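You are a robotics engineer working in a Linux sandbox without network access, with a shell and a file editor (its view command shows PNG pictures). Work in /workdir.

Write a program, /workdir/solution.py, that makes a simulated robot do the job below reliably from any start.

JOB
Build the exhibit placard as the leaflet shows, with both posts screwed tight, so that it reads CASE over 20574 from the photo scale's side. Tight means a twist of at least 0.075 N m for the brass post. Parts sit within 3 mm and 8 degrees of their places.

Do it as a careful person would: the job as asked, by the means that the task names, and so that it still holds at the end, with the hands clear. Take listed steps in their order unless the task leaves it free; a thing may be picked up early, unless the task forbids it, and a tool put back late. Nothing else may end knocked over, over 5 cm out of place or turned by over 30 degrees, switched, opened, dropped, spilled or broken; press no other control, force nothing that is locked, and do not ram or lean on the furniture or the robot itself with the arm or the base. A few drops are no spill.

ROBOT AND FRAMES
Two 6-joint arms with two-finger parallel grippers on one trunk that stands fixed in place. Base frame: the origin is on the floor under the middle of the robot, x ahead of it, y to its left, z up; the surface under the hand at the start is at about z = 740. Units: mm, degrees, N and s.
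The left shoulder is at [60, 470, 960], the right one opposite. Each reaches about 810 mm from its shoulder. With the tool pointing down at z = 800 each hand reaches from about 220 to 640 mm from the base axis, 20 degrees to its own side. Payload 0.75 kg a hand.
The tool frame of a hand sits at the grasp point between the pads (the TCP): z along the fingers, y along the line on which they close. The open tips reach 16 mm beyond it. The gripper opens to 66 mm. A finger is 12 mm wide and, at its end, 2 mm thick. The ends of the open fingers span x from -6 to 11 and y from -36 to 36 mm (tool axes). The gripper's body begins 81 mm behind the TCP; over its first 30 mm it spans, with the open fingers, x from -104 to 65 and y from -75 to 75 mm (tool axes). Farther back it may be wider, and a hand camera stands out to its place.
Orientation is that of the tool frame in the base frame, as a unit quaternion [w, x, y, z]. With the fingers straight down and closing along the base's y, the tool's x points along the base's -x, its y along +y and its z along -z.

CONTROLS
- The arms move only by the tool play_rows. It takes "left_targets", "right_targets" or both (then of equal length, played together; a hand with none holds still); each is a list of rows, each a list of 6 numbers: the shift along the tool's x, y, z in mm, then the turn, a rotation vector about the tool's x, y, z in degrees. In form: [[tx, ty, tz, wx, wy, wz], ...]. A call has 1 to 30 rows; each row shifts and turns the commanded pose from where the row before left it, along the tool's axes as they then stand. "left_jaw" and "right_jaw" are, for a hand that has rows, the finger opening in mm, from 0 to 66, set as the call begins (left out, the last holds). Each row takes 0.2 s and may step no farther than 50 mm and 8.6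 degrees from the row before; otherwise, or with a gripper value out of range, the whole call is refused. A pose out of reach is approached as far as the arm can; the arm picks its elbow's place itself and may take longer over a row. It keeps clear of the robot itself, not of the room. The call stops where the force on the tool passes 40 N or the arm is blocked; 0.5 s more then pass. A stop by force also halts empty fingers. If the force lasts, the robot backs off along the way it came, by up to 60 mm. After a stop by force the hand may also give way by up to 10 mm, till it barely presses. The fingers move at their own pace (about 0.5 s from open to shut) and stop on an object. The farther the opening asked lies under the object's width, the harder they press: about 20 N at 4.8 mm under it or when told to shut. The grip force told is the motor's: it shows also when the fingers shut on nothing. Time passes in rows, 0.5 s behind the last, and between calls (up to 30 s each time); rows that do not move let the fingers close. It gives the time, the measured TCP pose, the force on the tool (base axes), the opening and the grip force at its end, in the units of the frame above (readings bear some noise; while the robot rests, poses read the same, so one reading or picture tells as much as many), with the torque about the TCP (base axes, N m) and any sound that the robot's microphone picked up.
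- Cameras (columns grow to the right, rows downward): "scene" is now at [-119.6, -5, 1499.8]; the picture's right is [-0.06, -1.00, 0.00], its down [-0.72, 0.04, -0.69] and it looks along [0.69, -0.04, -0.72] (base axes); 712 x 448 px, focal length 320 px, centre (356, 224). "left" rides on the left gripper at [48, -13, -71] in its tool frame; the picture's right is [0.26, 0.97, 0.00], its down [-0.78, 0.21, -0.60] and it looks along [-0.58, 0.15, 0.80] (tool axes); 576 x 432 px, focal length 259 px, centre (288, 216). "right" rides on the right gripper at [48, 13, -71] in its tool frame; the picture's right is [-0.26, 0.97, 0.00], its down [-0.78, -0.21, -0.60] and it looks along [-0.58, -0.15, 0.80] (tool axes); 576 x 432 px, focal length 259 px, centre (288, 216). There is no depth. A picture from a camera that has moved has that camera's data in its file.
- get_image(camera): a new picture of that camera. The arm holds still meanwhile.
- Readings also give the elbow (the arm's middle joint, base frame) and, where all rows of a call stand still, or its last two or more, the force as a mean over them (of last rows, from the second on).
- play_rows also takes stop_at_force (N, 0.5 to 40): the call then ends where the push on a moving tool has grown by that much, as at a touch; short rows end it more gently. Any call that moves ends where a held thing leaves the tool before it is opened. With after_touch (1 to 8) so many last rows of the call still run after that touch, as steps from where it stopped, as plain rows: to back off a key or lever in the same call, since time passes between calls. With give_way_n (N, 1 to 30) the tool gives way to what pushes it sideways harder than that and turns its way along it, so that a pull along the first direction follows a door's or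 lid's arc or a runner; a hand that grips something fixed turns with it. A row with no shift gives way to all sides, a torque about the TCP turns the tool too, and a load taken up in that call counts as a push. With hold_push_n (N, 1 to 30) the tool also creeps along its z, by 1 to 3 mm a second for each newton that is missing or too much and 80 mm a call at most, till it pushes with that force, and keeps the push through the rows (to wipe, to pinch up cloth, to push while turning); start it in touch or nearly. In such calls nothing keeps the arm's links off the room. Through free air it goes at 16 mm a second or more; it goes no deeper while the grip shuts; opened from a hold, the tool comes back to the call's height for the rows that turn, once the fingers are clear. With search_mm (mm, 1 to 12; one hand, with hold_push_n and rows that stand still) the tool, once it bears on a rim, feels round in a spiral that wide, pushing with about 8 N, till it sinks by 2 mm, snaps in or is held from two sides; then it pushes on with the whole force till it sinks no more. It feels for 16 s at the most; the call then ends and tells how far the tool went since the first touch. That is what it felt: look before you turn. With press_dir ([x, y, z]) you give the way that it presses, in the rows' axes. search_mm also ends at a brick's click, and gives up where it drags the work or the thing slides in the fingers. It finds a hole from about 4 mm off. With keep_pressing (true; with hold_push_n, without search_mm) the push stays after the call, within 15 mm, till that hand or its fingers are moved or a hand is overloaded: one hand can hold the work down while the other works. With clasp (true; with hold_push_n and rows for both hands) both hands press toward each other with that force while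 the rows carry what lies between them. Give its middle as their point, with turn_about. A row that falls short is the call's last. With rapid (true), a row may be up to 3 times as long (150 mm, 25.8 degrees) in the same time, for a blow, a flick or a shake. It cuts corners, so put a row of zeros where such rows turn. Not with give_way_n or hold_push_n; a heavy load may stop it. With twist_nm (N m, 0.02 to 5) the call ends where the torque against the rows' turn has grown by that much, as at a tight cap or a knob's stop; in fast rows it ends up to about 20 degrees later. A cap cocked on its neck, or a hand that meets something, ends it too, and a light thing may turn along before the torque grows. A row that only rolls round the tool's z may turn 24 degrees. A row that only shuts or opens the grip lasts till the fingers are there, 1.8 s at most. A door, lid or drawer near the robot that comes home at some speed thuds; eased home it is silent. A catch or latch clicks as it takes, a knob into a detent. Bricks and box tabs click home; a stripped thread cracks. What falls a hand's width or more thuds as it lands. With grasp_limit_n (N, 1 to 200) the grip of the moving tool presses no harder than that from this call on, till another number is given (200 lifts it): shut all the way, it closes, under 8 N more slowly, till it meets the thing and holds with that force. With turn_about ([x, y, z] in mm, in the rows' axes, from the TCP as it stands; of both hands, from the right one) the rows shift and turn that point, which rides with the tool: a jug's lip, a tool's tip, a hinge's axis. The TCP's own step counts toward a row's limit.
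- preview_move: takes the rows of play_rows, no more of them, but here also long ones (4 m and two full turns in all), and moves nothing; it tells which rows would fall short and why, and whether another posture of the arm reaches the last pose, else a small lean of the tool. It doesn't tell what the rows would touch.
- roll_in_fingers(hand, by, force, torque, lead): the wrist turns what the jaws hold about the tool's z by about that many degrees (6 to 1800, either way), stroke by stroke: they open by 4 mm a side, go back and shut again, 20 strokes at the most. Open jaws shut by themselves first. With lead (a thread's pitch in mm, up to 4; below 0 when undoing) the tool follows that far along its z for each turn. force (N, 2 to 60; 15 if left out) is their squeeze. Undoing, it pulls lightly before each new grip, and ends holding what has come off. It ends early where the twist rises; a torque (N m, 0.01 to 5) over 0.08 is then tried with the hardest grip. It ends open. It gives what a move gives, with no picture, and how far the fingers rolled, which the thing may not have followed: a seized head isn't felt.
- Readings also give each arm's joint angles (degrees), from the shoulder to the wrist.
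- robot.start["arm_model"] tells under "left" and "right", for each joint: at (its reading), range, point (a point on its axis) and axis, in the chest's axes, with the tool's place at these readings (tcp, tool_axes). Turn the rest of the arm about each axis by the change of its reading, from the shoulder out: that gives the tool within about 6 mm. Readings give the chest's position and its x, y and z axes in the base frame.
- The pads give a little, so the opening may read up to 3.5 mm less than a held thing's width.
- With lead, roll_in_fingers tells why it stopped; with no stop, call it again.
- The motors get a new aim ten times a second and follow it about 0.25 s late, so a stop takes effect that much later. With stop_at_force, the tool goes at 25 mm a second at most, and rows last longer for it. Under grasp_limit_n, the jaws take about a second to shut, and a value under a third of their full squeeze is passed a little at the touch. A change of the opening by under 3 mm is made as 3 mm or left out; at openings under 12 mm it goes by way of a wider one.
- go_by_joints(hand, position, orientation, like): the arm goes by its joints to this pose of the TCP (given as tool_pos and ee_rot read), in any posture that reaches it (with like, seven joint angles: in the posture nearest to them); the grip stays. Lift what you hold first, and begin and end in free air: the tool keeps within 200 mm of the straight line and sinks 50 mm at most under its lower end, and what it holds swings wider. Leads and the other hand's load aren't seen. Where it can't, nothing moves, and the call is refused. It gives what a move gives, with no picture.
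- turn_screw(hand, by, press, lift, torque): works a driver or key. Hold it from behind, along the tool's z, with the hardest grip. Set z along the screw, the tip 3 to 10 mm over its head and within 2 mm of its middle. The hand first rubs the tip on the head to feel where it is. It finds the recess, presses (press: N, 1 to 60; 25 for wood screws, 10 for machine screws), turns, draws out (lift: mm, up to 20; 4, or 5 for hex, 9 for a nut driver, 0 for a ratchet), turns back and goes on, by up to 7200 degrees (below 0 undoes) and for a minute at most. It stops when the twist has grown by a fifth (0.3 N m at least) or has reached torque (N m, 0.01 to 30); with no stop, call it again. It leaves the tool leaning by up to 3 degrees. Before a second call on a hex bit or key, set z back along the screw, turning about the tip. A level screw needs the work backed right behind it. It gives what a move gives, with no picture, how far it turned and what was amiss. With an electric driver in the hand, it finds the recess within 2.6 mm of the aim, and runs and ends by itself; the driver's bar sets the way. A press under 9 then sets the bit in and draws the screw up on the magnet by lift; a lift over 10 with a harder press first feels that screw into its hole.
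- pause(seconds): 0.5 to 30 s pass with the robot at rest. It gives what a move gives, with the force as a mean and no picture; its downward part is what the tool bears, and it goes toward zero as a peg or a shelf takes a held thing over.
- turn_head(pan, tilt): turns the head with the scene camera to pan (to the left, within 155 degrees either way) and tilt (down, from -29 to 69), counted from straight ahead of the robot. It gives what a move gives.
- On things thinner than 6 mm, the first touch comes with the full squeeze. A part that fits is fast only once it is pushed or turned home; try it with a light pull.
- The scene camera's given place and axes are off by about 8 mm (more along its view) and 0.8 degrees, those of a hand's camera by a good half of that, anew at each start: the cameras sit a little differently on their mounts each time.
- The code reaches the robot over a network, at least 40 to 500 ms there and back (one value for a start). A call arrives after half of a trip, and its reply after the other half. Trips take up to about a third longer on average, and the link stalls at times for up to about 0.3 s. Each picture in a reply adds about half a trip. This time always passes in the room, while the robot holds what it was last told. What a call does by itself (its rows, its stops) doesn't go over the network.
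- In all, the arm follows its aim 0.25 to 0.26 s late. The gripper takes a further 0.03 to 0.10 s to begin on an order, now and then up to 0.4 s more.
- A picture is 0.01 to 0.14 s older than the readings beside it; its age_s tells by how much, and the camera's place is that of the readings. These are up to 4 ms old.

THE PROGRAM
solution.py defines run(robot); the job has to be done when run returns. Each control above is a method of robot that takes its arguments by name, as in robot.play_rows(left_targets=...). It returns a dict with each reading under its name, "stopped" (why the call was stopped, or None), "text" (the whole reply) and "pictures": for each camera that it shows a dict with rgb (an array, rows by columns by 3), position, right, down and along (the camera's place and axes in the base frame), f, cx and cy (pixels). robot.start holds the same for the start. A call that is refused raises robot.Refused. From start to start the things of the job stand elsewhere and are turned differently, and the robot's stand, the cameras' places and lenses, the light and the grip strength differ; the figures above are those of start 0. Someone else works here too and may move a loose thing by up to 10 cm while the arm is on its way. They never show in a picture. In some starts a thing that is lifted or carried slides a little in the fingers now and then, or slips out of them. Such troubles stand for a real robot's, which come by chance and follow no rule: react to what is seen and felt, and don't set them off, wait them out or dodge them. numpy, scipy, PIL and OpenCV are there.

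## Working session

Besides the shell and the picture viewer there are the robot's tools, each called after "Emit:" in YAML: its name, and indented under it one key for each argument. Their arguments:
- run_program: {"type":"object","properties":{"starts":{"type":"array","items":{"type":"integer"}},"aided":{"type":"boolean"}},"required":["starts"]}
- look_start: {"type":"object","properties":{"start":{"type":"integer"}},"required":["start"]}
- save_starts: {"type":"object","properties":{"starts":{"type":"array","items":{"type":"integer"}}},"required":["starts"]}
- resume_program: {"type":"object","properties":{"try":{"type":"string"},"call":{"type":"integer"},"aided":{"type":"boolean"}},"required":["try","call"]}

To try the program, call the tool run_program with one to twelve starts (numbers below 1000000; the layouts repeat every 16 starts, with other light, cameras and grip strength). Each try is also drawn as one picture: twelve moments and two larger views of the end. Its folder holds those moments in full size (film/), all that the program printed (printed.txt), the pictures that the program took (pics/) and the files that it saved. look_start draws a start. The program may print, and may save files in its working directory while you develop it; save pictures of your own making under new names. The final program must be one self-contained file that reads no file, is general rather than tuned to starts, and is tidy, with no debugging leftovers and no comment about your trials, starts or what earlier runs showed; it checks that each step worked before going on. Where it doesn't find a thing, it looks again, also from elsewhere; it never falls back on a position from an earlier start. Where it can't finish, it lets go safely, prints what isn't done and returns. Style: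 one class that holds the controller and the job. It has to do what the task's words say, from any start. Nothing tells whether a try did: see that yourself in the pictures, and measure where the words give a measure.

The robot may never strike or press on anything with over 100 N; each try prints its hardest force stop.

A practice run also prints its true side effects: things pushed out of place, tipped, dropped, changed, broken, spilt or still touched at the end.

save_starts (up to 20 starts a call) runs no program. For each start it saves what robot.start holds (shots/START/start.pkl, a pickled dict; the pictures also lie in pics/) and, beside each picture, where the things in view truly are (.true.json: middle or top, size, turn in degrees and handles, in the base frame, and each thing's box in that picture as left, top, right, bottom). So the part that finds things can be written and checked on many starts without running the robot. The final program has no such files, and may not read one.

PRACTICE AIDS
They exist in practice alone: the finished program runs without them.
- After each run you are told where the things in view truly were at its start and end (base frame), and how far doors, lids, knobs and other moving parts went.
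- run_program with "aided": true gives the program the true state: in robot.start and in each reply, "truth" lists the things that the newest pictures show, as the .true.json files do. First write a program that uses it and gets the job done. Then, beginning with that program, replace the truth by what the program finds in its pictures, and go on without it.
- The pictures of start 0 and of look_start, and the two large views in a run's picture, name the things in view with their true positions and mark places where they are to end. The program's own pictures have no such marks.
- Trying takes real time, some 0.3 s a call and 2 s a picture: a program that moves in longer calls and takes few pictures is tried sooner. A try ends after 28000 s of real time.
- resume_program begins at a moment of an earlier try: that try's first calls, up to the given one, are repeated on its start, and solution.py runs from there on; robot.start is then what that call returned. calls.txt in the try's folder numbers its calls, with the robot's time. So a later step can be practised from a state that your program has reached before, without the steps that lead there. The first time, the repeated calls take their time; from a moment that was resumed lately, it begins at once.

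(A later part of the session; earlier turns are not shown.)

Emit:
run_program:
  starts: [48,49,50,51,52,53,55,56,57,59,60,62]
  aided: true

```text
start 48: the program ran to its end; ended at 1874 s after 974 calls; force stops 0; side effects: none; picture: runs/024_start48/film.png
truly, at the start (base frame, mm): placard base middle [445.0, -22.0, 754.0], turned -96.0 degrees; number tile middle [310.0, 300.0, 765.0], turned 176.0 degrees; number tile middle [594.0, 287.0, 765.0], turned -42.0 degrees; number tile middle [314.0, 466.0, 765.0], turned 105.0 degrees; number tile middle [318.0, 374.0, 765.0], turned -73.0 degrees; number tile middle [330.0, 169.0, 765.0], turned -6.0 degrees; letter tile middle [443.0, 495.0, 765.0], turned 0.0 degrees; letter tile middle [634.0, 401.0, 765.0], turned 60.0 degrees; letter tile middle [659.0, 241.0, 765.0], turned 106.0 degrees; letter tile middle [632.0, 195.0, 765.0], turned -178.0 degrees; letter rail middle [303.0, -11.0, 749.0], turned -103.0 degrees; title bar middle [580.0, -52.0, 758.0], turned -94.0 degrees; photo scale middle [366.0, -392.0, 748.0], turned 109.0 degrees; brass post middle [495.0, -272.0, 812.0], turned -105.0 degrees; brass post middle [479.0, -330.0, 812.0], turned -105.0 degrees; tile block middle [450.0, 315.0, 748.0], turned -90.0 degrees
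truly, at the end (base frame, mm): placard base middle [445.0, -22.0, 754.0], turned -97.0 degrees; number tile middle [476.0, 71.0, 777.0], turned -97.0 degrees; number tile middle [471.0, 22.0, 777.0], turned -97.0 degrees; number tile middle [465.0, -24.0, 777.0], turned -96.0 degrees; number tile middle [460.0, -72.0, 777.0], turned -97.0 degrees; number tile middle [454.0, -120.0, 777.0], turned -97.0 degrees; letter tile middle [474.0, 47.0, 837.0], turned -96.0 degrees; letter tile middle [468.0, 0.0, 837.0], turned -96.0 degrees; letter tile middle [463.0, -49.0, 837.0], turned -96.0 degrees; letter tile middle [458.0, -96.0, 837.0], turned -97.0 degrees; letter rail middle [466.0, -24.0, 815.0], turned -97.0 degrees; title bar middle [464.0, -23.0, 884.0], turned -97.0 degrees; photo scale middle [415.0, -20.0, 772.0], turned 83.0 degrees; brass post middle [480.0, 113.0, 822.0], turned 4.0 degrees; brass post middle [449.0, -162.0, 822.0], turned -107.0 degrees; powder jar middle [365.0, -555.0, 763.0], turned -90.0 degrees
The placard is built.

start 49: the program ran to its end; ended at 1676 s after 812 calls; force stops 0; side effects: none; picture: runs/024_start49/film.png
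truly, at the start (base frame, mm): placard base middle [474.0, 52.0, 754.0], turned -87.0 degrees; number tile middle [308.0, 534.0, 765.0], turned -62.0 degrees; number tile middle [304.0, 402.0, 765.0], turned -69.0 degrees; number tile middle [604.0, 355.0, 765.0], turned 58.0 degrees; number tile middle [307.0, 465.0, 765.0], turned -175.0 degrees; number tile middle [632.0, 12.0, 765.0], turned -100.0 degrees; letter tile middle [613.0, 213.0, 765.0], turned 16.0 degrees; letter tile middle [310.0, 305.0, 765.0], turned 106.0 degrees; letter tile middle [617.0, 273.0, 765.0], turned 8.0 degrees; letter tile middle [290.0, 261.0, 765.0], turned -5.0 degrees; letter rail middle [322.0, 23.0, 749.0], turned -95.0 degrees; title bar middle [565.0, 70.0, 758.0], turned -90.0 degrees; photo scale middle [424.0, -232.0, 748.0], turned -81.0 degrees; brass post middle [634.0, -183.0, 812.0], turned -92.0 degrees; brass post middle [632.0, -243.0, 812.0], turned -92.0 degrees; tile block middle [450.0, 365.0, 748.0], turned -90.0 degrees
truly, at the end (base frame, mm): placard base middle [474.0, 52.0, 754.0], turned -87.0 degrees; number tile middle [489.0, 149.0, 777.0], turned -87.0 degrees; number tile middle [491.0, 101.0, 777.0], turned -87.0 degrees; number tile middle [495.0, 52.0, 777.0], turned -87.0 degrees; number tile middle [497.0, 5.0, 777.0], turned -86.0 degrees; number tile middle [500.0, -43.0, 777.0], turned -87.0 degrees; letter tile middle [613.0, 213.0, 765.0], turned 16.0 degrees; letter tile middle [310.0, 305.0, 765.0], turned 106.0 degrees; letter tile middle [617.0, 273.0, 765.0], turned 8.0 degrees; letter tile middle [290.0, 261.0, 765.0], turned -5.0 degrees; letter rail middle [434.0, 51.0, 778.0], turned -87.0 degrees; title bar middle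 [565.0, 510.0, 758.0], turned -43.0 degrees; photo scale middle [424.0, -232.0, 748.0], turned -81.0 degrees; brass post middle [487.0, 191.0, 822.0], turned -42.0 degrees; brass post middle [501.0, -85.0, 822.0], turned -104.0 degrees; tile block middle [450.0, 365.0, 748.0], turned -90.0 degrees
Setback: the rail can't be found.
                                                                            ^^^^^^^^^^^^^^^^^^^^^^^^
KeyError: 'enough'

start 50: the program ran to its end; ended at 1983 s after 935 calls; force stops 0; side effects: none; picture: runs/024_start50/film.png
truly, at the start (base frame, mm): placard base middle [445.0, 65.0, 754.0], turned -91.0 degrees; number tile middle [594.0, 108.0, 765.0], turned -163.0 degrees; number tile middle [601.0, 478.0, 765.0], turned -16.0 degrees; number tile middle [276.0, 171.0, 765.0], turned 44.0 degrees; number tile middle [495.0, 511.0, 765.0], turned -161.0 degrees; number tile middle [606.0, 25.0, 765.0], turned -68.0 degrees; letter tile middle [637.0, 214.0, 765.0], turned -166.0 degrees; letter tile middle [288.0, 380.0, 765.0], turned 108.0 degrees; letter tile middle [293.0, 253.0, 765.0], turned 137.0 degrees; letter tile middle [572.0, 283.0, 765.0], turned 133.0 degrees; letter rail middle [350.0, 92.0, 749.0], turned -88.0 degrees; title bar middle [574.0, -262.0, 758.0], turned -95.0 degrees; photo scale middle [329.0, -257.0, 748.0], turned -59.0 degrees; brass post middle [484.0, -211.0, 812.0], turned -76.0 degrees; brass post middle [499.0, -269.0, 812.0], turned -76.0 degrees; tile block middle [450.0, 365.0, 748.0], turned -90.0 degrees
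truly, at the end (base frame, mm): placard base middle [445.0, 65.0, 754.0], turned -91.0 degrees; number tile middle [467.0, 160.0, 777.0], turned -91.0 degrees; number tile middle [467.0, 112.0, 777.0], turned -91.0 degrees; number tile middle [465.0, 64.0, 777.0], turned -91.0 degrees; number tile middle [464.0, 16.0, 777.0], turned -91.0 degrees; number tile middle [463.0, -32.0, 777.0], turned -91.0 degrees; letter tile middle [468.0, 136.0, 837.0], turned -91.0 degrees; letter tile middle [467.0, 88.0, 837.0], turned -91.0 degrees; letter tile middle [465.0, 40.0, 837.0], turned -91.0 degrees; letter tile middle [464.0, -7.0, 837.0], turned -91.0 degrees; letter rail middle [466.0, 64.0, 815.0], turned -91.0 degrees; title bar middle [465.0, 66.0, 884.0], turned -91.0 degrees; photo scale middle [416.0, 66.0, 772.0], turned -92.0 degrees; brass post middle [468.0, 203.0, 822.0], turned 42.0 degrees; brass post middle [461.0, -73.0, 822.0], turned -96.0 degrees; powder jar middle [365.0, -505.0, 763.0], turned -90.0 degrees
The placard is built.

start 51: the program ran to its end; ended at 2929 s after 1363 calls; force stops 0; side effects: none; picture: runs/024_start51/film.png
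truly, at the start (base frame, mm): placard base middle [439.0, -28.0, 754.0], turned -89.0 degrees; number tile middle [305.0, 178.0, 765.0], turned -119.0 degrees; number tile middle [397.0, 407.0, 765.0], turned -119.0 degrees; number tile middle [636.0, -131.0, 765.0], turned -71.0 degrees; number tile middle [671.0, 202.0, 765.0], turned 141.0 degrees; number tile middle [633.0, 85.0, 765.0], turned 160.0 degrees; letter tile middle [534.0, -103.0, 765.0], turned 107.0 degrees; letter tile middle [318.0, 333.0, 765.0], turned -24.0 degrees; letter tile middle [589.0, 288.0, 765.0], turned 141.0 degrees; letter tile middle [579.0, 211.0, 765.0], turned 158.0 degrees; letter rail middle [310.0, -50.0, 749.0], turned -104.0 degrees; title bar middle [581.0, -40.0, 758.0], turned 89.0 degrees; photo scale middle [462.0, -386.0, 748.0], turned 109.0 degrees; brass post middle [602.0, -285.0, 812.0], turned -64.0 degrees; brass post middle [628.0, -339.0, 812.0], turned -64.0 degrees; tile block middle [450.0, 265.0, 748.0], turned -90.0 degrees
truly, at the end (base frame, mm): placard base middle [439.0, -28.0, 754.0], turned -90.0 degrees; number tile middle [458.0, 69.0, 777.0], turned -90.0 degrees; number tile middle [459.0, 20.0, 777.0], turned -89.0 degrees; number tile middle [459.0, -27.0, 777.0], turned -90.0 degrees; number tile middle [459.0, -75.0, 777.0], turned -90.0 degrees; number tile middle [460.0, -124.0, 777.0], turned -89.0 degrees; letter tile middle [459.0, 44.0, 837.0], turned -90.0 degrees; letter tile middle [459.0, -3.0, 837.0], turned -90.0 degrees; letter tile middle [459.0, -51.0, 837.0], turned -90.0 degrees; letter tile middle [459.0, -99.0, 837.0], turned -89.0 degrees; letter rail middle [459.0, -28.0, 815.0], turned -90.0 degrees;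 title bar middle [459.0, -28.0, 884.0], turned -89.0 degrees; photo scale middle [508.0, -191.0, 752.0], turned 47.0 degrees; brass post middle [458.0, 110.0, 822.0], turned -93.0 degrees; brass post middle [460.0, -166.0, 822.0], turned 62.0 degrees; post block middle [563.0, -240.0, 758.0], turned -58.0 degrees
truly, parts that move: brown mailer right inner wall turns from 90 (shut) to 0 (open) degrees: -0 at the start, -0 to -0 on the way, -0 at the end
Setback: no grip on the scale can be reached.
                                                                            ^^^^^^^^^^^^^^^^^^^^^^^^
KeyError: 'enough'

start 52: the program ran to its end; ended at 2044 s after 1118 calls; force stops 0; side effects: none; picture: runs/024_start52/film.png
truly, at the start (base frame, mm): placard base middle [527.0, 56.0, 754.0], turned -92.0 degrees; number tile middle [566.0, 374.0, 765.0], turned -155.0 degrees; number tile middle [387.0, 80.0, 765.0], turned 60.0 degrees; number tile middle [419.0, 145.0, 765.0], turned -34.0 degrees; number tile middle [429.0, 195.0, 765.0], turned -47.0 degrees; number tile middle [560.0, 281.0, 765.0], turned -160.0 degrees; letter tile middle [320.0, 317.0, 765.0], turned -134.0 degrees; letter tile middle [499.0, 531.0, 765.0], turned 13.0 degrees; letter tile middle [306.0, 376.0, 765.0], turned -66.0 degrees; letter tile middle [705.0, 329.0, 765.0], turned -62.0 degrees; letter rail middle [337.0, 47.0, 749.0], turned -89.0 degrees; title bar middle [631.0, 130.0, 758.0], turned -90.0 degrees; photo scale middle [317.0, -236.0, 748.0], turned -73.0 degrees; brass post middle [468.0, -231.0, 812.0], turned -84.0 degrees; brass post middle [474.0, -290.0, 812.0], turned -84.0 degrees; tile block middle [450.0, 365.0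, 748.0], turned -90.0 degrees
truly, at the end (base frame, mm): placard base middle [524.0, 54.0, 754.0], turned -93.0 degrees; number tile middle [550.0, 148.0, 777.0], turned -93.0 degrees; number tile middle [548.0, 100.0, 777.0], turned -93.0 degrees; number tile middle [545.0, 53.0, 777.0], turned -93.0 degrees; number tile middle [542.0, 5.0, 777.0], turned -92.0 degrees; number tile middle [539.0, -42.0, 777.0], turned -94.0 degrees; letter tile middle [549.0, 125.0, 837.0], turned -93.0 degrees; letter tile middle [547.0, 78.0, 837.0], turned -93.0 degrees; letter tile middle [544.0, 30.0, 837.0], turned -92.0 degrees; letter tile middle [542.0, -18.0, 837.0], turned -93.0 degrees; letter rail middle [545.0, 54.0, 815.0], turned -93.0 degrees; title bar middle [545.0, 53.0, 884.0], turned -93.0 degrees; photo scale middle [495.0, 55.0, 772.0], turned -93.0 degrees; brass post middle [552.0, 191.0, 822.0], turned -108.0 degrees; brass post middle [537.0, -85.0, 822.0], turned -143.0 degrees; powder jar middle [365.0, -505.0, 763.0], turned -90.0 degrees
The placard is built.

start 53: the program ran to its end; ended at 555 s after 243 calls; force stops 0; side effects: none; picture: runs/024_start53/film.png
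truly, at the start (base frame, mm): placard base middle [454.0, 48.0, 754.0], turned -90.0 degrees; number tile middle [339.0, 449.0, 765.0], turned 61.0 degrees; number tile middle [490.0, 530.0, 765.0], turned 154.0 degrees; number tile middle [284.0, 183.0, 765.0], turned 143.0 degrees; number tile middle [644.0, 331.0, 765.0], turned 100.0 degrees; number tile middle [589.0, 293.0, 765.0], turned -53.0 degrees; letter tile middle [735.0, 340.0, 765.0], turned 66.0 degrees; letter tile middle [330.0, 334.0, 765.0], turned 60.0 degrees; letter tile middle [409.0, 522.0, 765.0], turned 164.0 degrees; letter tile middle [374.0, 163.0, 765.0], turned -89.0 degrees; letter rail middle [340.0, 70.0, 749.0], turned -90.0 degrees; title bar middle [569.0, 62.0, 758.0], turned -100.0 degrees; photo scale middle [314.0, -245.0, 748.0], turned -96.0 degrees; brass post middle [587.0, -166.0, 812.0], turned -74.0 degrees; brass post middle [604.0, -224.0, 812.0], turned -74.0 degrees; tile block middle [450.0, 365.0, 748.0], turned -90.0 degrees
truly, at the end (base frame, mm): placard base middle [454.0, 48.0, 754.0], turned -90.0 degrees; number tile middle [339.0, 449.0, 765.0], turned 61.0 degrees; number tile middle [490.0, 530.0, 765.0], turned 154.0 degrees; number tile middle [284.0, 183.0, 765.0], turned 143.0 degrees; number tile middle [644.0, 331.0, 765.0], turned 100.0 degrees; number tile middle [589.0, 293.0, 765.0], turned -53.0 degrees; letter tile middle [735.0, 340.0, 765.0], turned 66.0 degrees; letter tile middle [330.0, 334.0, 765.0], turned 60.0 degrees; letter tile middle [409.0, 522.0, 765.0], turned 164.0 degrees; letter tile middle [374.0, 163.0, 765.0], turned -89.0 degrees; letter rail middle [340.0, 70.0, 749.0], turned -90.0 degrees; title bar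 middle [568.0, 63.0, 758.0], turned -101.0 degrees; photo scale middle [314.0, -245.0, 748.0], turned -96.0 degrees; brass post middle [505.0, -125.0, 748.0], turned 92.0 degrees; brass post middle [473.0, -90.0, 822.0], turned -88.0 degrees; post block middle [597.0, -196.0, 758.0], turned -73.0 degrees
Setback: no grip on the post can be reached.
                                                                            ^^^^^^^^^^^^^^^^^^^^^^^^
KeyError: 'enough'

start 55: the program ran to its end; ended at 1617 s after 872 calls; force stops 0; side effects: none; picture: runs/024_start55/film.png
truly, at the start (base frame, mm): placard base middle [448.0, -9.0, 754.0], turned -94.0 degrees; number tile middle [298.0, 254.0, 765.0], turned -172.0 degrees; number tile middle [596.0, 232.0, 765.0], turned 149.0 degrees; number tile middle [629.0, 370.0, 765.0], turned -73.0 degrees; number tile middle [300.0, 351.0, 765.0], turned -132.0 degrees; number tile middle [618.0, 148.0, 765.0], turned 159.0 degrees; letter tile middle [499.0, 416.0, 765.0], turned 36.0 degrees; letter tile middle [572.0, 293.0, 765.0], turned -49.0 degrees; letter tile middle [297.0, 192.0, 765.0], turned 167.0 degrees; letter tile middle [628.0, 65.0, 765.0], turned 83.0 degrees; letter rail middle [292.0, -18.0, 749.0], turned -99.0 degrees; title bar middle [559.0, -10.0, 758.0], turned -91.0 degrees; photo scale middle [323.0, -325.0, 748.0], turned 120.0 degrees; brass post middle [445.0, -335.0, 812.0], turned -57.0 degrees; brass post middle [478.0, -385.0, 812.0], turned -57.0 degrees; tile block middle [450.0, 265.0, 748.0], turned -90.0 degrees
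truly, at the end (base frame, mm): placard base middle [448.0, -9.0, 754.0], turned -94.0 degrees; number tile middle [475.0, 85.0, 777.0], turned -94.0 degrees; number tile middle [471.0, 37.0, 777.0], turned 86.0 degrees; number tile middle [468.0, -11.0, 777.0], turned -94.0 degrees; number tile middle [464.0, -58.0, 777.0], turned -94.0 degrees; number tile middle [461.0, -106.0, 777.0], turned -94.0 degrees; letter tile middle [473.0, 62.0, 837.0], turned -93.0 degrees; letter tile middle [470.0, 14.0, 837.0], turned -94.0 degrees; letter tile middle [466.0, -34.0, 837.0], turned -93.0 degrees; letter tile middle [329.0, -43.0, 746.0], turned 99.0 degrees; letter rail middle [467.0, -9.0, 815.0], turned -94.0 degrees; title bar middle [559.0, -10.0, 758.0], turned -91.0 degrees; photo scale middle [323.0, -325.0, 748.0], turned 120.0 degrees; brass post middle [477.0, 127.0, 822.0], turned 9.0 degrees; brass post middle [458.0, -148.0, 822.0], turned -79.0 degrees; swab carton middle [395.0, 640.0, 750.0], turned -6.0 degrees
Setback: the grip on the letter failed.
                                                                            ^^^^^^^^^^^^^^^^^^^^^^^^
KeyError: 'enough'

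start 56: the program ran to its end; ended at 1473 s after 605 calls; force stops 0; side effects: none; picture: runs/024_start56/film.png
truly, at the start (base frame, mm): placard base middle [418.0, 63.0, 754.0], turned -81.0 degrees; number tile middle [318.0, 456.0, 765.0], turned 128.0 degrees; number tile middle [563.0, 141.0, 765.0], turned -23.0 degrees; number tile middle [591.0, 332.0, 765.0], turned -155.0 degrees; number tile middle [291.0, 268.0, 765.0], turned -101.0 degrees; number tile middle [320.0, 330.0, 765.0], turned -92.0 degrees; letter tile middle [671.0, 406.0, 765.0], turned 177.0 degrees; letter tile middle [580.0, 387.0, 765.0], turned -139.0 degrees; letter tile middle [497.0, 501.0, 765.0], turned 24.0 degrees; letter tile middle [613.0, 216.0, 765.0], turned -177.0 degrees; letter rail middle [290.0, -44.0, 749.0], turned -92.0 degrees; title bar middle [613.0, -69.0, 758.0], turned -88.0 degrees; photo scale middle [401.0, -314.0, 748.0], turned -84.0 degrees; brass post middle [502.0, -220.0, 812.0], turned -100.0 degrees; brass post middle [492.0, -280.0, 812.0], turned -100.0 degrees; tile block middle [450.0, 365.0, 748.0], turned -90.0 degrees
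truly, at the end (base frame, mm): placard base middle [416.0, 64.0, 754.0], turned -80.0 degrees; number tile middle [420.0, 161.0, 777.0], turned -80.0 degrees; number tile middle [427.0, 115.0, 777.0], turned -80.0 degrees; number tile middle [436.0, 68.0, 777.0], turned -80.0 degrees; number tile middle [445.0, 19.0, 777.0], turned -80.0 degrees; number tile middle [305.0, 321.0, 746.0], turned 144.0 degrees; letter tile middle [671.0, 406.0, 765.0], turned 177.0 degrees; letter tile middle [580.0, 387.0, 765.0], turned -139.0 degrees; letter tile middle [497.0, 501.0, 765.0], turned 24.0 degrees; letter tile middle [613.0, 216.0, 765.0], turned -177.0 degrees; letter rail middle [290.0, -44.0, 749.0], turned -92.0 degrees; title bar middle [613.0, -69.0, 758.0], turned -88.0 degrees; photo scale middle [401.0, -314.0, 748.0], turned -84.0 degrees; brass post middle [413.0, 203.0, 822.0], turned 81.0 degrees; brass post middle [459.0, -69.0, 822.0], turned -112.0 degrees; tile block middle [450.0, 365.0, 748.0], turned -90.0 degrees
Setback: the grip on the number failed.
                                                                            ^^^^^^^^^^^^^^^^^^^^^^^^
KeyError: 'enough'

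start 57: the program ran to its end; ended at 1774 s after 879 calls; force stops 0; side effects: none; picture: runs/024_start57/film.png
truly, at the start (base frame, mm): placard base middle [459.0, -39.0, 754.0], turned -89.0 degrees; number tile middle [588.0, 369.0, 765.0], turned -116.0 degrees; number tile middle [388.0, 207.0, 772.0], turned -90.0 degrees; number tile middle [638.0, 301.0, 765.0], turned -43.0 degrees; number tile middle [331.0, 163.0, 765.0], turned -158.0 degrees; number tile middle [567.0, 179.0, 765.0], turned -15.0 degrees; letter tile middle [443.0, 440.0, 765.0], turned -96.0 degrees; letter tile middle [318.0, 334.0, 765.0], turned -158.0 degrees; letter tile middle [300.0, 94.0, 765.0], turned 156.0 degrees; letter tile middle [315.0, 245.0, 765.0], turned 159.0 degrees; letter rail middle [306.0, -120.0, 749.0], turned -79.0 degrees; title bar middle [615.0, -53.0, 758.0], turned 88.0 degrees; photo scale middle [398.0, -326.0, 748.0], turned -83.0 degrees; brass post middle [569.0, -314.0, 812.0], turned -57.0 degrees; brass post middle [601.0, -364.0, 812.0], turned -57.0 degrees; tile block middle [450.0, 265.0, 748.0], turned -90.0 degrees
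truly, at the end (base frame, mm): placard base middle [459.0, -39.0, 754.0], turned -89.0 degrees; number tile middle [478.0, 59.0, 777.0], turned -89.0 degrees; number tile middle [478.0, 10.0, 777.0], turned -89.0 degrees; number tile middle [480.0, -39.0, 777.0], turned -88.0 degrees; number tile middle [481.0, -86.0, 777.0], turned -89.0 degrees; number tile middle [482.0, -133.0, 777.0], turned -89.0 degrees; letter tile middle [478.0, 35.0, 837.0], turned -88.0 degrees; letter tile middle [478.0, -14.0, 837.0], turned -88.0 degrees; letter tile middle [479.0, -61.0, 837.0], turned -89.0 degrees; letter tile middle [481.0, -109.0, 837.0], turned -89.0 degrees; letter rail middle [479.0, -37.0, 815.0], turned -89.0 degrees; title bar middle [480.0, -38.0, 884.0], turned 91.0 degrees; photo scale middle [431.0, -40.0, 772.0], turned -89.0 degrees; brass post middle [476.0, 100.0, 822.0], turned -37.0 degrees; brass post middle [482.0, -176.0, 822.0], turned -54.0 degrees; powder jar middle [365.0, -605.0, 763.0], turned -90.0 degrees
The placard is built.

start 59: the program ran to its end; ended at 1910 s after 910 calls; force stops 0; side effects: none; picture: runs/024_start59/film.png
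truly, at the start (base frame, mm): placard base middle [436.0, 19.0, 754.0], turned -92.0 degrees; number tile middle [575.0, 259.0, 765.0], turned 129.0 degrees; number tile middle [690.0, 399.0, 765.0], turned -74.0 degrees; number tile middle [616.0, 69.0, 765.0], turned -38.0 degrees; number tile middle [471.0, 498.0, 765.0], turned -39.0 degrees; number tile middle [329.0, 222.0, 765.0], turned 38.0 degrees; letter tile middle [715.0, 279.0, 765.0], turned 124.0 degrees; letter tile middle [288.0, 171.0, 765.0], turned -134.0 degrees; letter tile middle [641.0, 142.0, 765.0], turned -120.0 degrees; letter tile middle [318.0, 287.0, 765.0], turned -73.0 degrees; letter rail middle [340.0, 20.0, 749.0], turned -90.0 degrees; title bar middle [556.0, 33.0, 758.0], turned 84.0 degrees; photo scale middle [417.0, -314.0, 748.0], turned 51.0 degrees; brass post middle [547.0, -232.0, 812.0], turned -78.0 degrees; brass post middle [559.0, -291.0, 812.0], turned -78.0 degrees; tile block middle [450.0, 315.0, 748.0], turned -90.0 degrees
truly, at the end (base frame, mm): placard base middle [435.0, 19.0, 754.0], turned -92.0 degrees; number tile middle [459.0, 114.0, 777.0], turned -92.0 degrees; number tile middle [457.0, 67.0, 777.0], turned -92.0 degrees; number tile middle [455.0, 18.0, 777.0], turned -93.0 degrees; number tile middle [453.0, -29.0, 777.0], turned -92.0 degrees; number tile middle [452.0, -78.0, 777.0], turned -92.0 degrees; letter tile middle [459.0, 90.0, 837.0], turned -92.0 degrees; letter tile middle [457.0, 42.0, 837.0], turned -92.0 degrees; letter tile middle [456.0, -5.0, 837.0], turned -92.0 degrees; letter tile middle [454.0, -53.0, 837.0], turned -92.0 degrees; letter rail middle [456.0, 19.0, 815.0], turned -92.0 degrees; title bar middle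 [592.0, 33.0, 751.0], turned 82.0 degrees; photo scale middle [417.0, -314.0, 748.0], turned 51.0 degrees; brass post middle [461.0, 156.0, 822.0], turned -16.0 degrees; brass post middle [450.0, -119.0, 822.0], turned 4.0 degrees; post block middle [517.0, -174.0, 758.0], turned -89.0 degrees
Setback: no grip on the title can be reached.
                                                                            ^^^^^^^^^^^^^^^^^^^^^^^^
KeyError: 'enough'

start 60: the program ran to its end; ended at 3257 s after 1305 calls; force stops 0; side effects: none; picture: runs/024_start60/film.png
truly, at the start (base frame, mm): placard base middle [438.0, -41.0, 754.0], turned -89.0 degrees; number tile middle [584.0, 237.0, 765.0], turned -61.0 degrees; number tile middle [433.0, 466.0, 765.0], turned -14.0 degrees; number tile middle [334.0, 225.0, 765.0], turned -42.0 degrees; number tile middle [279.0, 98.0, 765.0], turned -164.0 degrees; number tile middle [327.0, 310.0, 765.0], turned 175.0 degrees; letter tile middle [530.0, 395.0, 765.0], turned -72.0 degrees; letter tile middle [274.0, 285.0, 765.0], turned -80.0 degrees; letter tile middle [327.0, 350.0, 765.0], turned -16.0 degrees; letter tile middle [449.0, 417.0, 765.0], turned -157.0 degrees; letter rail middle [340.0, -34.0, 749.0], turned -89.0 degrees; title bar middle [559.0, -68.0, 758.0], turned -82.0 degrees; photo scale middle [323.0, -328.0, 748.0], turned -65.0 degrees; brass post middle [454.0, -303.0, 812.0], turned -91.0 degrees; brass post middle [453.0, -363.0, 812.0], turned -91.0 degrees; tile block middle [450.0, 265.0, 748.0], turned -90.0 degrees
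truly, at the end (base frame, mm): placard base middle [437.0, -40.0, 754.0], turned -89.0 degrees; number tile middle [455.0, 57.0, 777.0], turned -89.0 degrees; number tile middle [457.0, 7.0, 777.0], turned -89.0 degrees; number tile middle [458.0, -39.0, 777.0], turned -89.0 degrees; number tile middle [459.0, -88.0, 777.0], turned -89.0 degrees; number tile middle [460.0, -136.0, 777.0], turned -89.0 degrees; letter tile middle [457.0, 32.0, 837.0], turned -89.0 degrees; letter tile middle [458.0, -16.0, 837.0], turned -88.0 degrees; letter tile middle [459.0, -62.0, 837.0], turned -89.0 degrees; letter tile middle [459.0, -111.0, 837.0], turned -89.0 degrees; letter rail middle [458.0, -39.0, 815.0], turned -89.0 degrees; title bar middle [398.0, -42.0, 787.0], turned -89.0 degrees; photo scale middle [323.0, -328.0, 748.0], turned -65.0 degrees; brass post middle [454.0, 98.0, 822.0], turned -18.0 degrees; brass post middle [460.0, -178.0, 822.0], turned -102.0 degrees; tile block middle [450.0, 265.0, 748.0], turned -90.0 degrees
Setback: the base can't be found.
                                                                            ^^^^^^^^^^^^^^^^^^^^^^^^
KeyError: 'enough'

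start 62: the program ran to its end; ended at 2040 s after 1010 calls; force stops 0; side effects: none; picture: runs/024_start62/film.png
truly, at the start (base frame, mm): placard base middle [429.0, -71.0, 754.0], turned -91.0 degrees; number tile middle [592.0, 212.0, 765.0], turned -111.0 degrees; number tile middle [476.0, 355.0, 765.0], turned -27.0 degrees; number tile middle [605.0, 57.0, 765.0], turned -10.0 degrees; number tile middle [235.0, 223.0, 765.0], turned -163.0 degrees; number tile middle [611.0, -94.0, 765.0], turned 104.0 degrees; letter tile middle [244.0, 264.0, 765.0], turned 0.0 degrees; letter tile middle [573.0, 263.0, 765.0], turned -179.0 degrees; letter tile middle [395.0, 344.0, 765.0], turned -99.0 degrees; letter tile middle [510.0, 185.0, 765.0], turned -16.0 degrees; letter rail middle [261.0, -108.0, 749.0], turned -76.0 degrees; title bar middle [521.0, -77.0, 758.0], turned -88.0 degrees; photo scale middle [339.0, -406.0, 748.0], turned 89.0 degrees; brass post middle [477.0, -328.0, 812.0], turned -87.0 degrees; brass post middle [480.0, -388.0, 812.0], turned -87.0 degrees; brown mailer right wall top middle [332.0, 730.0, 741.0], turned to -0.0 degrees (shut 90.0, open 0.0)
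truly, at the end (base frame, mm): placard base middle [429.0, -71.0, 754.0], turned -91.0 degrees; number tile middle [452.0, 25.0, 777.0], turned -92.0 degrees; number tile middle [450.0, -23.0, 777.0], turned -91.0 degrees; number tile middle [449.0, -72.0, 777.0], turned -91.0 degrees; number tile middle [449.0, -119.0, 777.0], turned -91.0 degrees; number tile middle [447.0, -168.0, 777.0], turned -91.0 degrees; letter tile middle [452.0, 1.0, 837.0], turned -91.0 degrees; letter tile middle [451.0, -46.0, 837.0], turned -91.0 degrees; letter tile middle [450.0, -94.0, 837.0], turned -91.0 degrees; letter tile middle [449.0, -142.0, 837.0], turned -91.0 degrees; letter rail middle [450.0, -71.0, 815.0], turned -91.0 degrees; title bar middle [450.0, -70.0, 884.0], turned -91.0 degrees; photo scale middle [401.0, -71.0, 772.0], turned 89.0 degrees; brass post middle [452.0, 67.0, 822.0], turned -24.0 degrees; brass post middle [446.0, -209.0, 822.0], turned 72.0 degrees; swab carton middle [345.0, 590.0, 750.0], turned -6.0 degrees
truly, parts that move: brown mailer right wall top turns from 90 (shut) to 0 (open) degrees: -0 at the start, -0 to -0 on the way, -0 at the end
The placard is built.
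```

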